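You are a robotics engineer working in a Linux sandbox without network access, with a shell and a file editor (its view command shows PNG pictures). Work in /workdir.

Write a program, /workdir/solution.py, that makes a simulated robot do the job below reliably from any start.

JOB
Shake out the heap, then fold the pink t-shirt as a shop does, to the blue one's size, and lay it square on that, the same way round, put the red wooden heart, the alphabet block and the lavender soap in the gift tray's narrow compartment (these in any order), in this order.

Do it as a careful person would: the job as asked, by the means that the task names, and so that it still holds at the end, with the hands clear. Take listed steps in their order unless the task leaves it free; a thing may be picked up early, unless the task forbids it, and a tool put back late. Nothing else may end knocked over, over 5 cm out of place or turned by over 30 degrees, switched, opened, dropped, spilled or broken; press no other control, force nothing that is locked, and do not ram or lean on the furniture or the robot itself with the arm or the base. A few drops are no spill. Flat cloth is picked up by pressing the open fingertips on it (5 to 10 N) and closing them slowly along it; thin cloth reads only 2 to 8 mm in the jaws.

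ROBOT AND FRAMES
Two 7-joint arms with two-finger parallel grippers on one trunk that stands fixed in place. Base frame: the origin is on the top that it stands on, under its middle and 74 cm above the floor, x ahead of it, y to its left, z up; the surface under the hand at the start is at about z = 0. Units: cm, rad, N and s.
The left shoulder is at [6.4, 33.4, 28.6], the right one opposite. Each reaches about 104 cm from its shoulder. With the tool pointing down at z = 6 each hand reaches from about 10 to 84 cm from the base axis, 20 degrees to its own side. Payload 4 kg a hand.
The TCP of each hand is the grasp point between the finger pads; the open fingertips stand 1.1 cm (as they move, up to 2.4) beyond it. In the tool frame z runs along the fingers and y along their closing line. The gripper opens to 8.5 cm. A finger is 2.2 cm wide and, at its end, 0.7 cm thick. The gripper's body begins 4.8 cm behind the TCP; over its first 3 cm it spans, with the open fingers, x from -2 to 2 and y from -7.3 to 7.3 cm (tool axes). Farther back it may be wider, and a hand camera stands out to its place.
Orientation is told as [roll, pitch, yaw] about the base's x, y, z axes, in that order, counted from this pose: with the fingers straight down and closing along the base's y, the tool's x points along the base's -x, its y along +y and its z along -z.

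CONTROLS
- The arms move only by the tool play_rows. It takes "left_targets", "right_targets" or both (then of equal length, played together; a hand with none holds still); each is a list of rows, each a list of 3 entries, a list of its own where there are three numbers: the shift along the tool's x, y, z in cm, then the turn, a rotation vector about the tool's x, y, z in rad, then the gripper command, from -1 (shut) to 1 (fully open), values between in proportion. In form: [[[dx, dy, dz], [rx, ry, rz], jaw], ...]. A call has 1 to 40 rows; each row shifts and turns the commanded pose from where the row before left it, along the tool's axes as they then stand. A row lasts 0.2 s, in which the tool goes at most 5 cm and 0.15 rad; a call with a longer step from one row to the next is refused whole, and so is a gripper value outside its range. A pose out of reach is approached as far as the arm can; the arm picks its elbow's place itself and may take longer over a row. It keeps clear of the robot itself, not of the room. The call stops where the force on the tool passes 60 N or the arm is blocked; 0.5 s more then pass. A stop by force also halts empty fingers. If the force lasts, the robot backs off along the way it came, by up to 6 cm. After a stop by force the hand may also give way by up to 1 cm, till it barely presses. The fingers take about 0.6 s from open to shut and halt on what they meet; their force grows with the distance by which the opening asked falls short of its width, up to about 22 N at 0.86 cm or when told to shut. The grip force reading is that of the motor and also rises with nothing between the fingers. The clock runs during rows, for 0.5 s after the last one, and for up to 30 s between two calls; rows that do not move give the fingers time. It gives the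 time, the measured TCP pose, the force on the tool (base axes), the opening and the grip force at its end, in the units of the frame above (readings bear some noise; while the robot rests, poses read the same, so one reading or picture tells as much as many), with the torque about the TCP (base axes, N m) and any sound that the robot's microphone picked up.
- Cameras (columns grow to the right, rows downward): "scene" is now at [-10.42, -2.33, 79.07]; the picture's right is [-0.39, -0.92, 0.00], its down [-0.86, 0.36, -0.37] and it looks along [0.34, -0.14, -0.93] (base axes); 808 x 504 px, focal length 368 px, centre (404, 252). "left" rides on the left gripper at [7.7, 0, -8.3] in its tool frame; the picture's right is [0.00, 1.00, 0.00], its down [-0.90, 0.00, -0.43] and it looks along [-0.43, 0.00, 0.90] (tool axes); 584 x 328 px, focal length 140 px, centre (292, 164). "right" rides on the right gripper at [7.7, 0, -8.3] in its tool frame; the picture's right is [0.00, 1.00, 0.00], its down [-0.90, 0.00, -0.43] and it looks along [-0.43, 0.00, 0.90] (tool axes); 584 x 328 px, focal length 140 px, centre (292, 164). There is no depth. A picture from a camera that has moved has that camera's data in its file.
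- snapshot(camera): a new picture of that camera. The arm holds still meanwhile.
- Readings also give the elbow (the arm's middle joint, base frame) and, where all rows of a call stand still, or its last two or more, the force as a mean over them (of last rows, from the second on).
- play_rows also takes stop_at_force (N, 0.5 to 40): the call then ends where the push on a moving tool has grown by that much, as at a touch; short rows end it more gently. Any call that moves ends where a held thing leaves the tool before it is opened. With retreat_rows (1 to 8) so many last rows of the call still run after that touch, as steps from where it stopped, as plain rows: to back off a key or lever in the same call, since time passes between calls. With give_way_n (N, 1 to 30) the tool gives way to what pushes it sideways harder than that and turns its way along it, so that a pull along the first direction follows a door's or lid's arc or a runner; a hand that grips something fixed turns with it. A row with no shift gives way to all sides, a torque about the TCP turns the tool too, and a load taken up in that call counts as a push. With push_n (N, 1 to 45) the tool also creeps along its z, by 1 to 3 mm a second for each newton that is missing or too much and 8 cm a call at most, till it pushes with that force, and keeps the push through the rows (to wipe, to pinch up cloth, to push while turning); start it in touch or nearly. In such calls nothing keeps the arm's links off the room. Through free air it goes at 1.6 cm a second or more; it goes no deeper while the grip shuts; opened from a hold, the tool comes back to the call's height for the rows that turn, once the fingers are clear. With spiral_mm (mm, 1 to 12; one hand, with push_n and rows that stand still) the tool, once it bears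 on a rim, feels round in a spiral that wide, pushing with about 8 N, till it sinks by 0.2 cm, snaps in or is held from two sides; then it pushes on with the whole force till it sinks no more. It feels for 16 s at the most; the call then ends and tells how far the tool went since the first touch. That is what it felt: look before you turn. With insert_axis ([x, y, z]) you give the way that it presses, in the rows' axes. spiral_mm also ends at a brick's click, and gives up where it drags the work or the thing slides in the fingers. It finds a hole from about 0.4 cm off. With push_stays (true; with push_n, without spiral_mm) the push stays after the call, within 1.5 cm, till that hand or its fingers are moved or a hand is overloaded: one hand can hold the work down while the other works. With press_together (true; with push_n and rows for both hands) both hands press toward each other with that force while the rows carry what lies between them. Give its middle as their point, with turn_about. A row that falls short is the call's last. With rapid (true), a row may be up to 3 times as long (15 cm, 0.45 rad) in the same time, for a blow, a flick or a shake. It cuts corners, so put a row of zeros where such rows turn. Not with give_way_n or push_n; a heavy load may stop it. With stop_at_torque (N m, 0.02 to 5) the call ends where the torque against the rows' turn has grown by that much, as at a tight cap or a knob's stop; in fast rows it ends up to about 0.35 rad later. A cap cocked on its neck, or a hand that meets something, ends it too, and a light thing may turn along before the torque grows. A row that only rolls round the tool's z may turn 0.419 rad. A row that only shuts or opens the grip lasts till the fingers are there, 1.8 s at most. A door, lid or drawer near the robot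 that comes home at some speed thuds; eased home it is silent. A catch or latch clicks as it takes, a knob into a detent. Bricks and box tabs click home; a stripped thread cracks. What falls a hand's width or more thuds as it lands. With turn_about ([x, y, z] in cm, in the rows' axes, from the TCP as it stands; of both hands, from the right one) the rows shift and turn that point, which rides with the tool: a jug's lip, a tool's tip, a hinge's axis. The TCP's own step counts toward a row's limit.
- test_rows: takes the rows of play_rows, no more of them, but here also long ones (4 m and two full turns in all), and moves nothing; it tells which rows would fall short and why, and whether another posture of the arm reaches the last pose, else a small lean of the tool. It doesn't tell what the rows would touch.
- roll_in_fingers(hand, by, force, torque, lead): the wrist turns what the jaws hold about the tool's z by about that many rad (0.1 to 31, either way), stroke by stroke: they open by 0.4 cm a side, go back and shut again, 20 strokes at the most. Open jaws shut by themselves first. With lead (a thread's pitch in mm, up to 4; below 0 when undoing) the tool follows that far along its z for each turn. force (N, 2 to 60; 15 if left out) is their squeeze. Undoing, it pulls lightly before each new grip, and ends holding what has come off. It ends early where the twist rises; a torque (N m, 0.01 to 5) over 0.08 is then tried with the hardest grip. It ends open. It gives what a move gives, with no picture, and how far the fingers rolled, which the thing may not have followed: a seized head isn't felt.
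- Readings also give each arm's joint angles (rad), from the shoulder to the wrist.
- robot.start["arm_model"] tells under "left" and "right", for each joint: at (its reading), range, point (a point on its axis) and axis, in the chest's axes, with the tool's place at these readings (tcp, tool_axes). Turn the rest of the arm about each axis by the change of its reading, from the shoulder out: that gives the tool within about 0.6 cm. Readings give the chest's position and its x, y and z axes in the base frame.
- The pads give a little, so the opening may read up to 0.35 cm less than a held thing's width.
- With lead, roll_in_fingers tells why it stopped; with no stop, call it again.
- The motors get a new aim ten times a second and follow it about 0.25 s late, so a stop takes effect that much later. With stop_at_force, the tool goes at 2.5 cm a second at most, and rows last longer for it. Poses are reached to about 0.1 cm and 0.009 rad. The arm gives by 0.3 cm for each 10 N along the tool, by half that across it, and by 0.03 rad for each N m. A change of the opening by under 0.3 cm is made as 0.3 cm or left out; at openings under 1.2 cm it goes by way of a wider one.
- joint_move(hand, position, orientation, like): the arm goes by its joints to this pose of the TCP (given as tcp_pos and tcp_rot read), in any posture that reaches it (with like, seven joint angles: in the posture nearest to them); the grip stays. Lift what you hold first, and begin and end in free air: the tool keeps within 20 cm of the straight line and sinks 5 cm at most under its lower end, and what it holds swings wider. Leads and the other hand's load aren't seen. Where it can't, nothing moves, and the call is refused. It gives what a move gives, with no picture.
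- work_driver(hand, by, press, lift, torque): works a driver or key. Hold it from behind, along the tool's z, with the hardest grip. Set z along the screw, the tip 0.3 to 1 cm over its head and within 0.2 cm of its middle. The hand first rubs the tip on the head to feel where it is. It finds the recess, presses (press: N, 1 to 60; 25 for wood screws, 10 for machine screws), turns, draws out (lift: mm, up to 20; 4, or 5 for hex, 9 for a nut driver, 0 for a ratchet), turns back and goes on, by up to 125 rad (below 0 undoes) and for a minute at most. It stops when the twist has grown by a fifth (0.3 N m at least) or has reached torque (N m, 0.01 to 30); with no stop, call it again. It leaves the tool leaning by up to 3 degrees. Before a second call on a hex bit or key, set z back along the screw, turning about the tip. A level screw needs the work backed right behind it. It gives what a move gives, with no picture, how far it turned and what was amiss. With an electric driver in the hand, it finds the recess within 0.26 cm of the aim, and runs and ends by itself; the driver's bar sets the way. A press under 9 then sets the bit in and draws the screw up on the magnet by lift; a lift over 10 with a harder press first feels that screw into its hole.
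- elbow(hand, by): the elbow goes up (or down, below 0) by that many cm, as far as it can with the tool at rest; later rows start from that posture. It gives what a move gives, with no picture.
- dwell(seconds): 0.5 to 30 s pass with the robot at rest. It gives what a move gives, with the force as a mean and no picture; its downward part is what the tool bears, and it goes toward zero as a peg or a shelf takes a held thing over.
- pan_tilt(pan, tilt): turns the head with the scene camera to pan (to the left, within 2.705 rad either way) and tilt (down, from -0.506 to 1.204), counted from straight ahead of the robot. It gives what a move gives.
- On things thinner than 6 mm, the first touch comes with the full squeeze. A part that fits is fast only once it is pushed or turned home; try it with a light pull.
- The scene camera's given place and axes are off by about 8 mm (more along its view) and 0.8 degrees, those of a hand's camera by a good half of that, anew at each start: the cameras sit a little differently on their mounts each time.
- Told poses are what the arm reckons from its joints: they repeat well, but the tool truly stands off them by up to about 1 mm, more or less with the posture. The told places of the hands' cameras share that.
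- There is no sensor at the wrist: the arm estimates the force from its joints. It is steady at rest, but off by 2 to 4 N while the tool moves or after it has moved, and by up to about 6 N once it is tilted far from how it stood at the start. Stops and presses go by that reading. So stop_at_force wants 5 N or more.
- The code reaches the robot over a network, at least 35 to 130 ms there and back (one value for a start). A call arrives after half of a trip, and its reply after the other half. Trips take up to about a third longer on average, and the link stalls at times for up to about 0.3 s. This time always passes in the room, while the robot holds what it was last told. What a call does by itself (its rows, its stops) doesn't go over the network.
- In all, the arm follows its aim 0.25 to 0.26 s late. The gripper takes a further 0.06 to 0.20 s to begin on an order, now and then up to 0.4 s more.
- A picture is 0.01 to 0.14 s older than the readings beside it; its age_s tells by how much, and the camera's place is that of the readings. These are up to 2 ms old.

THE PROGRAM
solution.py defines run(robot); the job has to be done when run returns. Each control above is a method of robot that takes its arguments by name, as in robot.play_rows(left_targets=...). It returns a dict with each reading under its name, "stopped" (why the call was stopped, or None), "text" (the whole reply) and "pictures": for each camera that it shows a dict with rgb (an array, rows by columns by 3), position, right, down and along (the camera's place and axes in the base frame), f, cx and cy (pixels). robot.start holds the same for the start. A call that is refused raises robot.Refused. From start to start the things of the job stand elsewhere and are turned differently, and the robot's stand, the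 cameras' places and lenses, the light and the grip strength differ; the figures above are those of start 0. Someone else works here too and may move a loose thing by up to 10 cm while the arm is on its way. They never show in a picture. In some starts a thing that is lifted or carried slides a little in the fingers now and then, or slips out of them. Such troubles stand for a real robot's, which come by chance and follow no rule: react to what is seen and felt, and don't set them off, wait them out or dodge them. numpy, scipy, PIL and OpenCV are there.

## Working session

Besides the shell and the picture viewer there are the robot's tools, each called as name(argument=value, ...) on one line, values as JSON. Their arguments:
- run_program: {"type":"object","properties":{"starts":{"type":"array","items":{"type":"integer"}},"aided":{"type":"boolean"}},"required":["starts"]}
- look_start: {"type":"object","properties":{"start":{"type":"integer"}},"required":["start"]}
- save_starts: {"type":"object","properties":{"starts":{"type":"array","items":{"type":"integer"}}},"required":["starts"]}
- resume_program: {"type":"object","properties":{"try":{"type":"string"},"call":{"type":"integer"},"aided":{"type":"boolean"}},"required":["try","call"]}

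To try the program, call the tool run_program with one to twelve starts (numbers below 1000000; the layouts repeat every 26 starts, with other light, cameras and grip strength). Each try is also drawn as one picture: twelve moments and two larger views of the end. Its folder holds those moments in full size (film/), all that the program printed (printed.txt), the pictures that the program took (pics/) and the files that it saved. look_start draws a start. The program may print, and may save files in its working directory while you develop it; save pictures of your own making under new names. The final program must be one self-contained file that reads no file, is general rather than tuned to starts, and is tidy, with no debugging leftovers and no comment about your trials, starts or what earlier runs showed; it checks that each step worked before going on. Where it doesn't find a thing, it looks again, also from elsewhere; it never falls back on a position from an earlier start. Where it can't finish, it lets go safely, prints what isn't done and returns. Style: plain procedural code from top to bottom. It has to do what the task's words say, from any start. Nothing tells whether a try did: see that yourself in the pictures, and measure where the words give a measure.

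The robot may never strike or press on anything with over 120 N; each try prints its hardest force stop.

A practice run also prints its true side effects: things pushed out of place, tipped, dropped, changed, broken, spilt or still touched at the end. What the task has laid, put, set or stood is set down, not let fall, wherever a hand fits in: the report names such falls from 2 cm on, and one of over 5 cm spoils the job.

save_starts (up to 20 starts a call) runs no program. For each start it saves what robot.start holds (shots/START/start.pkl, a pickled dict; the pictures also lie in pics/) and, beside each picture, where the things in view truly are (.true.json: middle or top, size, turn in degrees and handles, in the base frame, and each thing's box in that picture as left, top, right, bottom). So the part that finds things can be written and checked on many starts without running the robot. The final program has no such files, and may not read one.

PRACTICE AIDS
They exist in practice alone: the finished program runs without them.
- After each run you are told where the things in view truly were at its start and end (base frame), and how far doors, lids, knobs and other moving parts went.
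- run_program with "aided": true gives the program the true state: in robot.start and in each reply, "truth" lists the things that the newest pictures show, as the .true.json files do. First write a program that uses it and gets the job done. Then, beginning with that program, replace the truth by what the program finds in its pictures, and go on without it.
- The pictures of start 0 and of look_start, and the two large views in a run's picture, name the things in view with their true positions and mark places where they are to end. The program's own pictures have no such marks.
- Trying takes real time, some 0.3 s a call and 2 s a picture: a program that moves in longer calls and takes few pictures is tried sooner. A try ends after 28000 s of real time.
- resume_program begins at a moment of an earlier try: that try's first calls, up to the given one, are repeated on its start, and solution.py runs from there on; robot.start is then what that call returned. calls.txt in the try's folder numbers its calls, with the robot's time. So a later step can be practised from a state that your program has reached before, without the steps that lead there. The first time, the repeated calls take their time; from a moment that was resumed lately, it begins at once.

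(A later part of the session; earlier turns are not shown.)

```bash
cd /workdir; cat src/i_board.py src/j_find.py src/k_items.py src/z_run.py src/dbg.py; cat tools/build.sh tools/cap.py tools/sub.py
```

```text
# ---------------------------------------------------------------- making room

WORK_WIDTH = 52.0  # wanted between the tray and the board


def way_for_board():
    """The board's middles after one push along an axis and after another, which best clear the table beside the tray."""
    board, body = now["board"], filled(CORNERS * BOARD / 2)
    room = distance_from(now["off_table"] | (GRID[..., 0] < NEAR_LIMIT - 1))
    least = min(at_places(room, from_frame(body, board)).min(), 2.0) - 0.3
    best = np.inf, []
    for end, axis in itertools.product(itertools.product(np.arange(-24, 25, 3.0), repeat=2), np.eye(2)):
        stops = np.array([(0, 0), end * axis, end])
        points = from_frame(body + np.linspace(stops[:2], stops[1:], 6).reshape(-1, 1, 2), board)
        if at_places(room, points).min() >= least:
            pushes = [(stops[k], stops[k + 1]) for k in (0, 1) if (stops[k] != stops[k + 1]).any()]
            fingers = [from_frame(a + unit(a - b) * (BOARD / 2 + 3), board) for push in pushes for a, b in (push, push[::-1])]
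            cramp = max([0] + [25.5 - np.linalg.norm(finger - SHOULDER["right"][:2]) for finger in fingers])
            cost = (max(points[-1, :, 1].max() - tray_edge() + WORK_WIDTH, 0)
                    + 0.15 * np.abs(end).sum() + len(pushes) + 0.3 * cramp)
            if cost < best[0]:
                best = cost, [from_frame(stop, board) for _, stop in pushes]
    return best[1]


def look_at_board():
    for z in (22, 30, 38):
        board = find_board(hover(now["board"][:2], z))
        if board is not None:
            now["board"] = np.r_[board[:2], now["board"][2] + wrap(board[2] - now["board"][2], np.pi)]
            log('board', now["board"], true('green board'))  #dbg
            return now["board"]
    raise Trouble("the board is not in sight")


def push_board(goal):
    """Push the board by its edges, along the axes it had at the start, till its middle is at a place."""
    map_heights((tray_of(now["pile"]), TRAY + 2, PILE_TOP + 4))
    for _ in range(5):
        frame = np.r_[look_at_board()[:2], now["board_home"][2]]
        offset = to_frame(goal, frame)
        if abs(offset).max() < 1.5:
            return
        way = np.sign(offset) * np.eye(2)[abs(offset).argmax()]
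        start, end = from_frame([-way * (BOARD / 2 + 2.6), way * (abs(offset) - BOARD / 2 - 1.1)], frame)
        aims = easiest([{side: [aim_at(place, 1, bearing(end - start) + np.pi / 2) for place in (start, end)]}
                        for side in SIDE])[1]
        (side, (aim, _)), = aims.items()
        step_aside(OTHER[side], start, end)
        move({side: [rise(side, 10), to(start, 10, aim[3], (0, 0), 3.0), to(z=5.5)]})
        if lower(side) < 0.45:
            move({side: [to(end, 0)]}, step=1.2)
            hands('pushed')  #dbg
            move({side: [to(end + unit(start - end), rows=2)]})
            now["board"] = np.r_[from_frame(way * abs(offset), frame), frame[2]]
        move({side: [to(z=10)]})
    raise Trouble("the board does not go where it is pushed")


def choose_work_place():
    """Choose where the shirt is to lie for folding."""
    map_table()
    now["middle"] = np.array([36.0, np.clip(tray_edge() - WORK_WIDTH / 2, -12, 12)])
    now["place"], cost = free_place(SHIRT, around(0, 0.4), FOLD_PINCHES)
    now["middle"] = from_frame([0, 15], now["place"])
    log('place', now['place'], cost)  #dbg
# ---------------------------------------------------------------- finding the small things and the tray

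ITEMS = {"heart": 1.8, "soap": 2.2, "block": 3.6}  # their heights


def open_to_search(picture, places):
    """Which places a picture shows steeply enough, the pile and what lies beyond the tray left out."""
    local = to_frame(places, now["pile"])
    return ((np.linalg.norm(places - picture["position"][:2], axis=-1) < picture["position"][2] - 3)
            & (abs(local).max(axis=-1) > 12) & (local[..., 0] > -14) & ~at_places(now["off_table"], places))


def find_block(picture):
    """A square of wood with an edge on every side and a dark letter in its middle."""
    local = np.dstack(np.meshgrid(*[np.arange(-22, 22, 0.125)] * 2, indexing="ij"))
    best = 0.03, None
    for heading in np.arange(0, np.pi / 2, 0.1):
        places = from_frame(local, np.r_[picture["position"][:2], heading])
        rosy, warm, light = np.moveaxis(np.nan_to_num(tones_at(picture, places, 4.1), nan=-1), -1, 0)
        wood = ((abs(rosy) < 0.2) & (warm > -0.12)).astype(np.float32)
        ring_wood, ring_light, ring_square = (
            (cv2.blur(tone, (23, 23)) * 23 ** 2 - cv2.blur(tone, (17, 17)) * 17 ** 2) / (23 ** 2 - 17 ** 2)
            for tone in (wood, light + warm, (light + warm) ** 2))
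        letter = ring_light - cv2.erode(cv2.blur(light + warm, (3, 3)), np.ones((9, 9)))
        sides = []
        for axis, size in enumerate(((21, 3), (3, 21))):
            edge = cv2.blur(abs(np.gradient(light, axis=axis)) + abs(np.gradient(warm, axis=axis)), size)
            sides += [np.roll(edge, shift, axis) for shift in (-14, 14)]
        lettered = (ring_wood > 0.9) & (letter > 0.25) & (ring_square - ring_light ** 2 < (0.33 * letter) ** 2)
        scores = lettered * open_to_search(picture, places) * 4 / sum(1 / (side + 1e-4) for side in sides)
        if scores.max() > best[0]:
            best = scores.max(), np.r_[places.reshape(-1, 2)[scores.argmax()], heading]
    now['bs'] = best[0]  #dbg
    return best[1]


def find_item(name, picture):
    """The frame of the heart, the soap or the block, heading across its narrow way; None if not seen."""
    if name == "block":
        return find_block(picture)
    rosy, warm, _ = np.moveaxis(tones_at(picture, GRID, 0.5 + 0.7 * ITEMS[name]), -1, 0)
    mask = (rosy > 0.45) & (warm > 0)
    if name == "soap":
        purple = (rosy > 0.17) & (warm < -0.03) & ~ndimage.binary_dilation(mask & (warm > 0.08), iterations=6)
        mask = ndimage.binary_closing(purple, np.ones((9, 9)))
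    for patch in patches(mask & open_to_search(picture, GRID), 7):
        frame, size = box_around(GRID[patch], 0.0)
        if size.max() < 7:
            return np.r_[GRID[patch].mean(0), frame[2] + np.pi / 2 * (size[0] < size[1])]
    return None


def find_tray(picture, guess):
    """The frame, near a guess, in which the tray's rims run along bright lines; None if they don't."""
    x, y = TRAY / 2 - 0.25
    rims = np.vstack([np.linspace([-x, level], [x, level], 24) for level in (-y, DIVIDER, y)]
                     + [np.linspace([side, -y], [side, y], 30) for side in (-x, x)])
    light = np.nan_to_num(tones_at(picture, GRID, RIM_TOP)[..., 2])
    ridges = np.clip(light - ndimage.grey_opening(light, size=6), 0, 0.2)
    for reach, swing, blur in ((5, 0.12, 2.0), (0.6, 0.024, 0.7)):
        frames = guess + np.array(list(itertools.product(*[np.linspace(-reach, reach, 21)] * 2,
                                                         np.linspace(-swing, swing, 9))))
        scores = at_places(ndimage.gaussian_filter(ridges, blur),
                           np.array([from_frame(rims, frame) for frame in frames])).mean(axis=1)
        guess = frames[scores.argmax()]
    now['ts'] = scores.max()  #dbg
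    return guess if scores.max() > 0.055 else None
# ---------------------------------------------------------------- filling the narrow compartment

SLOTS = {"block": -6.4, "soap": 0.0, "heart": 6.4}  # from the compartment's middle, to the right
CARRY_HEIGHT = 4.0


def in_compartment(place):
    return (abs(to_frame(place, now["tray"]) + [0, COMPARTMENT_FROM_TRAY]) < [9.7, 2.3]).all()


def look_at_tray(side):
    """Find the tray anew, and note how low a hand may go while it handles the small things."""
    guess = tray_of(now["pile"])
    for z in (22, 30):
        tray = find_tray(hover(from_frame([0, -3], guess), z, side), guess)
        log('tray', tray, now['ts'], true('compartment'))  #dbg
        if tray is not None:
            now.update(tray=tray, pile=np.r_[from_frame([0, TRAY_FROM_PILE], tray), tray[2]])
            return map_heights((now["board"], BOARD + 1, BOARD_TOP + 0.2), (tray, TRAY, 0.6),
                               (now["pile"], PILE + 2, PILE_TOP + 4))
    raise Trouble("the tray is not in sight")


def search_item(name, first):
    """An item's frame, looked for from over a place and then along the way from the board to the tray."""
    compartment = from_frame([0, -COMPARTMENT_FROM_TRAY], now["tray"])
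    places = [first, *from_frame([(0, 10), (0, -10)], now["board"]), *np.linspace(compartment, now["board"][:2], 4)[:3],
              *from_frame([(-14, 0), (14, 0)], now["board"]), now["middle"]]
    for place in places:
        found = find_item(name, hover(np.clip(place, [18, -60], [52, 66]), 14, upright=False))
        log('search', name, place, found, now.get('bs'), true(name))  #dbg
        if found is not None:
            return found
    raise Trouble("the %s is not in sight" % name)


def plan_item(name, found):
    """The hand for an item, and its aims for taking it and for setting it down with the jaws along the compartment."""
    tray = now["tray"]
    slot, along = from_frame([SLOTS[name], -COMPARTMENT_FROM_TRAY], tray), tray[2] + np.pi / 2
    closings = [found[2], found[2] + np.pi / 2][:1 + (name == "block")]
    if (abs(to_frame(found[:2], tray)) < TRAY / 2).all():
        closings = [along]
    plans = [{side: [aim_at(found[:2], 1.5, closing), aim_at(slot, 1.5, closing + wrap(along - closing, np.pi) + turn)]}
             for side in SIDE for closing in closings for turn in (0, -np.pi, np.pi)]
    (side, (take, put)), = easiest(plans)[1].items()
    log('item', name, side, take, put, easiest(plans)[2])  #dbg
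    return side, take, put


def take_item(name, side, aim):
    """Look at an item from near, close the jaws on it and lift it; gives its width."""
    move({side: [rise(side, 12), to(aim[:2], 12, aim[3], (0, 0), 6.4), to(z=9)]})
    picture = look(side)
    found = find_item(name, picture)
    keep('near', {k: v for k, v in picture.items() if k != 'tones'}, side)  #dbg
    log('near', name, found, true(name))  #dbg
    if found is None or np.linalg.norm(found[:2] - aim[:2]) > 3:
        raise Trouble("the %s is not where it was" % name)
    move({side: [to(found[:2], 6)]})
    if lower(side) > 1.0:
        raise Trouble("a finger came down on a thing")
    move({side: [to(opening=0, rows=5)]})
    width = float(reading(side, "opening"))
    hands('took')  #dbg
    if width < 1.2:
        raise Trouble("the jaws missed the %s" % name)
    move({side: [to(z=CARRY_HEIGHT, rows=3)]})
    return width


def set_item_down(side, aim, width):
    """Carry an item low into the compartment from its right end, set it down and let go."""
    tray = now["tray"]
    move({side: [to(from_frame([TRAY[0] / 2 + 5, -COMPARTMENT_FROM_TRAY], tray), yaw=aim[3]), to(aim[:2])]}, step=2.5)
    for shift in (0, -1, 1):
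        move({side: [to(z=CARRY_HEIGHT), to(aim[:2] + shift * ahead(tray[2]), rows=2)]})
        if reading(side, "opening") < 1.2:
            raise Trouble("a thing slipped from the hand")
        if lower(side) < 1.4:
            break
    hands('set down')  #dbg
    move({side: [to(opening=width + 1.3, rows=5), to(z=6, rows=4), to(z=12)]})


def put_item(name):
    """Bring an item into the compartment, till it is seen to lie there."""
    found = search_item(name, now["board"][:2])
    if not in_compartment(found[:2]):
        look_at_tray(plan_item(name, found)[0])
        side, take, put = plan_item(name, found)
        step_aside(OTHER[side], take, put)
        set_item_down(side, put, take_item(name, side, take))
        if not in_compartment(search_item(name, put[:2])[:2]):
            raise Trouble("the %s is not in the compartment" % name)
# ---------------------------------------------------------------- the job

def recover():
    """Set down whatever the hands hold and bring them up."""
    high = [side for side in SIDE if holds(side) and fingertips(side)[2] > 14][:1]
    try:
        for side in SIDE:
            if side not in high:
                if holds(side) and fingertips(side)[2] <= 14:
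                    lower(side)
                opening = max(PINCH_OPENING, min(reading(side, "opening") + 1.3, OPEN))
                move({side: [to(opening=opening, rows=4)]}, may_stop=True)
                move({side: [rise(side, 16)]})
        for side in high:
            let_go({side: ahead(lay_as_rope(side)[2])}, PINCH_OPENING)
    except Trouble as e:
        log('RECOVER failed', e)  #dbg
        still = [0, 0, 0]
        call("play_rows", **{side + "_targets": [[still, still, 0.3]] * 3 + [[[0, 0, -3], still, 0.3]] * 4 for side in SIDE})
        take_posture()


def attempt(what, seconds, step, *arguments):
    """Do a step, and again after each failure, till it works or its time is up."""
    now.update(deadline=clock() + seconds, failures=0)
    while True:
        try:
            return step(*arguments)
        except Trouble as trouble:
            log('TROUBLE', what[:16], trouble); hands('at')  #dbg
            now["failures"] += 1
            recover()
            if clock() > now["deadline"]:
                return print("Not done: %s (%s)" % (what, trouble))


def run(robot):
    now.update(robot=robot, reading=robot.start, aim={}, tint={}, lays=0, end=COLLAR_END)
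    map_heights()
    try:
        take_posture()
        survey()
        log('map', now['pile'], now['board'], now['shirt'])  #dbg
        attempt("shaking the heap", 100, shake_heap)
        stops = way_for_board()
        log('stops', stops)  #dbg
        for stop in stops:
            attempt("making room", 60, push_board, stop)
        choose_work_place()
        save_now()  #dbg
        attempt("folding the pink shirt and laying it on the blue one", TIME_FOR_SHIRT, lay_shirt_on_pile)
        save_now()  #dbg
        for stop in stops[-2::-1] + [now["board_home"][:2]]:
            attempt("putting the board back", 120, push_board, stop)
        for name in SLOTS:
            attempt("putting the %s in the narrow compartment" % name, 200, put_item, name)
        keep('end', {k: v for k, v in hover(from_frame([0, -3], now["tray"]), 20, 'left').items() if k != 'tones'}, 'left')  #dbg
        move({side: [rise(side, 14), to([42, 25 * sign], 34, np.pi, (0, 0), OPEN)] for side, sign in SIDE.items()})
    except Trouble as trouble:
        print("The job is not finished: %s" % trouble)
    print('clock', round(now['reading']['clock']))  #dbg
import os, pickle, time, builtins, sys
np.set_printoptions(precision=1, suppress=True, linewidth=220)
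_log = open('log.txt', 'w', buffering=1) if 'runs' in os.getcwd() else sys.stdout
def log(*a):
    builtins.print("[%d %.0f]" % (now.get('n', 0), now['reading']['clock'] if 'reading' in now else 0), *[round(float(x), 2) if isinstance(x, (float, np.floating)) else x for x in a], file=_log)
_call = call
def call(name, **kw):
    now['n'] = now.get('n', 0) + 1
    r = _call(name, **kw)
    for t in r.get('truth') or []:
        now.setdefault('truth', {})[t['name']] = t
    if r.get('stopped') and 'stop_at_force' not in kw: log('STOP', r['stopped'])
    return r
def true(name):
    return next((t for n, t in now.get('truth', {}).items() if name in n), None)
def keep(tag, *things):
    pickle.dump((things, now.get('truth'), now.get('tint')), open("s%03d_%s.pkl" % (now['n'], tag), 'wb'))
def hands(tag):
    log(tag, *["%s:%s F%s o%s g%s" % (s[0], fingertips(s), reading(s, 'contact_force'), reading(s, 'opening'), reading(s, 'gripper_force')) for s in SIDE])
def score():
    t = true('pink')
    if not t or 'own_corners' not in t: return ''
    return 'open %.2f top %.1f' % (t['lies_open'], t['top_z'])
def save_now():
    pickle.dump({k: v for k, v in now.items() if k not in ('robot', 'reading')}, open("n%03d.now" % now['n'], 'wb'))
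def run_number():
    return int(os.getcwd().split('/')[-1][:3]) if 'runs' in os.getcwd() else int(os.environ.get('RUN', 0))
def aims_from_readings():
    call('dwell', seconds=0.5)
    for s in SIDE: now['aim'][s] = np.r_[fingertips(s), np.pi, 0, 0, reading(s, 'opening')]
#!/bin/bash
# build.sh [extra_file] : development build with logging
cd /workdir; (for f in src/[a-z]_*.py src/dbg.py $1; do cat $f; echo; echo; done) > solution.py; python3 -c "import ast;ast.parse(open('solution.py').read())" && wc -l solution.py
TIME_FOR_SHIRT = 520
def sub(f,*pairs):
    f='/workdir/'+f; s=open(f).read()
    for a,b in zip(pairs[::2],pairs[1::2]):
        assert a in s,(f,a); s=s.replace(a,b)
    open(f,'w').write(s)
def between(f,a,b,new):
    f='/workdir/'+f; s=open(f).read(); i=s.index(a); j=s.index(b,i) if b else len(s); open(f,'w').write(s[:i]+new+s[j:])
```

```bash
cd /workdir; ls runs | tail -30; cat tools/pv.py; cat tools/lg.py; cat tools/sv.py; cat tools/env.py
```

```text
016_start5
016_start8
017_start0
017_start1
017_start10
017_start13
017_start15
017_start16
017_start17
017_start4
017_start5
017_start8
018_start17
019_start17
020_start17
021_start17
022_start17
023_start17
024_start26
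024_start27
024_start28
024_start31
024_start34
024_start36
024_start39
024_start40
024_start41
024_start42
024_start43
024_start48
# pv.py run start:call[:n] ... : the program's last n pictures up to these calls, with what counts as pink outlined
exec(open('/workdir/tools/env.py').read())
import json,re
def pics_of(run,s):
    d=f'/workdir/runs/{run}_start{s}'; ns=[int(l.split()[0]) for l in open(d+'/calls.txt') if 'snapshot' in l]
    return dict(zip(ns,sorted(glob.glob(d+'/pics/*.png'),key=lambda f:(int(f.split('/')[-1].split('_')[0]),f))[3:]))
def pic(run,s,n,toned=True):
    f=pics_of(run,s)[n]; p={k:np.array(v) if isinstance(v,list) else v for k,v in json.load(open(f[:-4]+'.json')).items()}
    p['rgb']=cv2.imread(f)[:,:,::-1].copy(); p['cam']=f[:-4].split('_')[-1]
    now['tint']=pickle.load(open(sorted(glob.glob(f'/workdir/runs/{run}_start{s}/s*.pkl'))[1],'rb'))[2]
    return add_tones(p,p['cam'])
if __name__=='__main__' and sys.argv[0].endswith('pv.py'):
    tiles=[]
    for a in sys.argv[2:]:
        s,n,*k=map(int,a.split(':')); 
        for m in [m for m in pics_of(sys.argv[1],s) if m<=n][-(k[0] if k else 1):]:
            p=pic(sys.argv[1],s,m); im=p['rgb'][:,:,::-1].copy()
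            cv2.drawContours(im,cv2.findContours(is_pink(p['tones']).astype(np.uint8),cv2.RETR_LIST,cv2.CHAIN_APPROX_NONE)[0],-1,(0,255,0),1)
            tiles.append(label(im[30:290,137:447].copy(),f"{s}:{m} {p['cam']} {p['position'].round(0)}"))
    sheet(tiles,6)
# lg.py run [starts] : one compact line per event of the shirt's part
import sys,glob,re
run=sys.argv[1]; starts=sys.argv[2].split(',') if len(sys.argv)>2 else sorted([d.split('start')[1] for d in glob.glob(f'/workdir/runs/{run}_start*')],key=int)
for s in starts:
    out=[]
    for l in open(f'/workdir/runs/{run}_start{s}/log.txt'):
        m=re.match(r'\[(\d+) (\d+)\] (.*)',l.strip())
        if not m: continue
        n,t,r=m.groups(); w=r.split()
        if w[0]=='STATE': out.append(f"\n {n}@{t} a{w[2]} b{w[4]} h{w[6]} f{w[8]}")
        elif w[0]=='ready?': out.append(f"r{w[4]} sl{float(w[6]):.0f},{float(w[7]):.0f}")
        elif w[0]=='lay_by_end': out.append(('HEM' if w[1]=='-1' else 'SHO')+('>home' if 'home' in r else '>side')+' s'+w[w.index('strain')+1])
        elif w[0]=='rope': out.append('rope'+w[1][0]+str(int(float(w[-1]))))
        elif w[0]=='span': out.append('sp%.0f'%float(w[1]))
        elif w[0]=='CORNERS': out.append('C'+w[2])
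        elif w[0]=='FOLDED': out.append('FOLDED'+r[r.index(']')+1:].replace('open','o'))
        elif w[0]=='STACKED': out.append(r[:r.index('{')] if '{' in r else r)
        elif w[0]=='TROUBLE' and ('folding' in r or 'shaking' in r or 'making' in r): out.append(f'!!{n} '+re.sub(r'stopped in row \d+ |; the comm.*|\(the readings.*','',r[25:]))
        elif w[0]=='RECOVER': out.append('!!RECOVER')
    print('==',s,' '.join(out))
# sv.py run res starts [tags] : top views of kept states, one row per start
exec(open('/workdir/tools/env.py').read())
run,res=sys.argv[1],float(sys.argv[2]); starts=sys.argv[3].split(',') if sys.argv[3]!='all' else sorted([d.split('start')[1] for d in glob.glob(f'runs/{run}_start*')],key=int); tags=sys.argv[4:]
tiles=[]; W=52
for s in starts:
    for f in sorted(glob.glob(f'runs/{run}_start{s}/s*.pkl')):
        n=f.split('/')[-1][1:-4]
        if tags and not any(a in n for a in tags): continue
        things,truth,tint=pickle.load(open(f,'rb')); p=things[0]; now['tint']={'c':tint['left'] if len(things)<2 else tint[things[1]]}
        t=truth and truth.get('pink baby t-shirt'); cy=t['centre'][1] if t else p['position'][1]
        B=(9,61,cy-W/2,cy+W/2); im=cv2.resize(rgb_view(p,.7,B,res),(int(W*res),int(W*res)))
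        if t:
            for q,c in zip(t['own_corners']+[t['neck']],[(0,255,0)]*2+[(255,0,0)]*2+[(0,255,255)]): cv2.circle(im,tuple(px(np.array(q[:2]),B,res)[0]),2,c,-1)
        tiles.append(label(im,f"{s} {n} {t['lies_open'] if t else ''}"))
sheet(tiles,min(len(tiles),int(1900//(W*res))))
import glob,pickle,sys
for f in sorted(glob.glob('/workdir/src/[a-z]_*.py')): exec(open(f).read())
np.set_printoptions(precision=2,suppress=True,linewidth=200)
def load(run,s,tag): return pickle.load(open(sorted(glob.glob(f'/workdir/runs/{run}_start{s}/s*_{tag}.pkl'))[0],'rb'))
def rgb_view(p,z,box=(0,64,-84,92),res=4):
    X,Y=np.meshgrid(np.arange(box[1],box[0],-1/res),np.arange(box[3],box[2],-1/res),indexing='ij')
    u,v=project(p,np.dstack([X,Y,X*0+z])); return cv2.remap(p['rgb'],u.astype(np.float32),v.astype(np.float32),cv2.INTER_CUBIC)[:,:,::-1].copy()
def px(P,box=(0,64,-84,92),res=4): P=np.atleast_2d(P); return np.int32(np.round(np.c_[(box[3]-P[:,1])*res,(box[1]-P[:,0])*res]))
def sheet(tiles,cols,name='/workdir/out/m.png'):
    tiles=list(tiles); tiles+=[tiles[0]*0]*(-len(tiles)%cols); M=np.vstack([np.hstack(tiles[i:i+cols]) for i in range(0,len(tiles),cols)]); cv2.imwrite(name,M); print(M.shape)
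def label(im,s,y=11): cv2.putText(im,s,(2,y),0,0.38,(0,0,0),2); cv2.putText(im,s,(2,y),0,0.38,(255,255,255),1); return im
def tint15(st):
    now['tint']={}; ps=load('015',st,'survey')[0]; add_tones(ps[0],'left'); add_tones(ps[1],'right')
```

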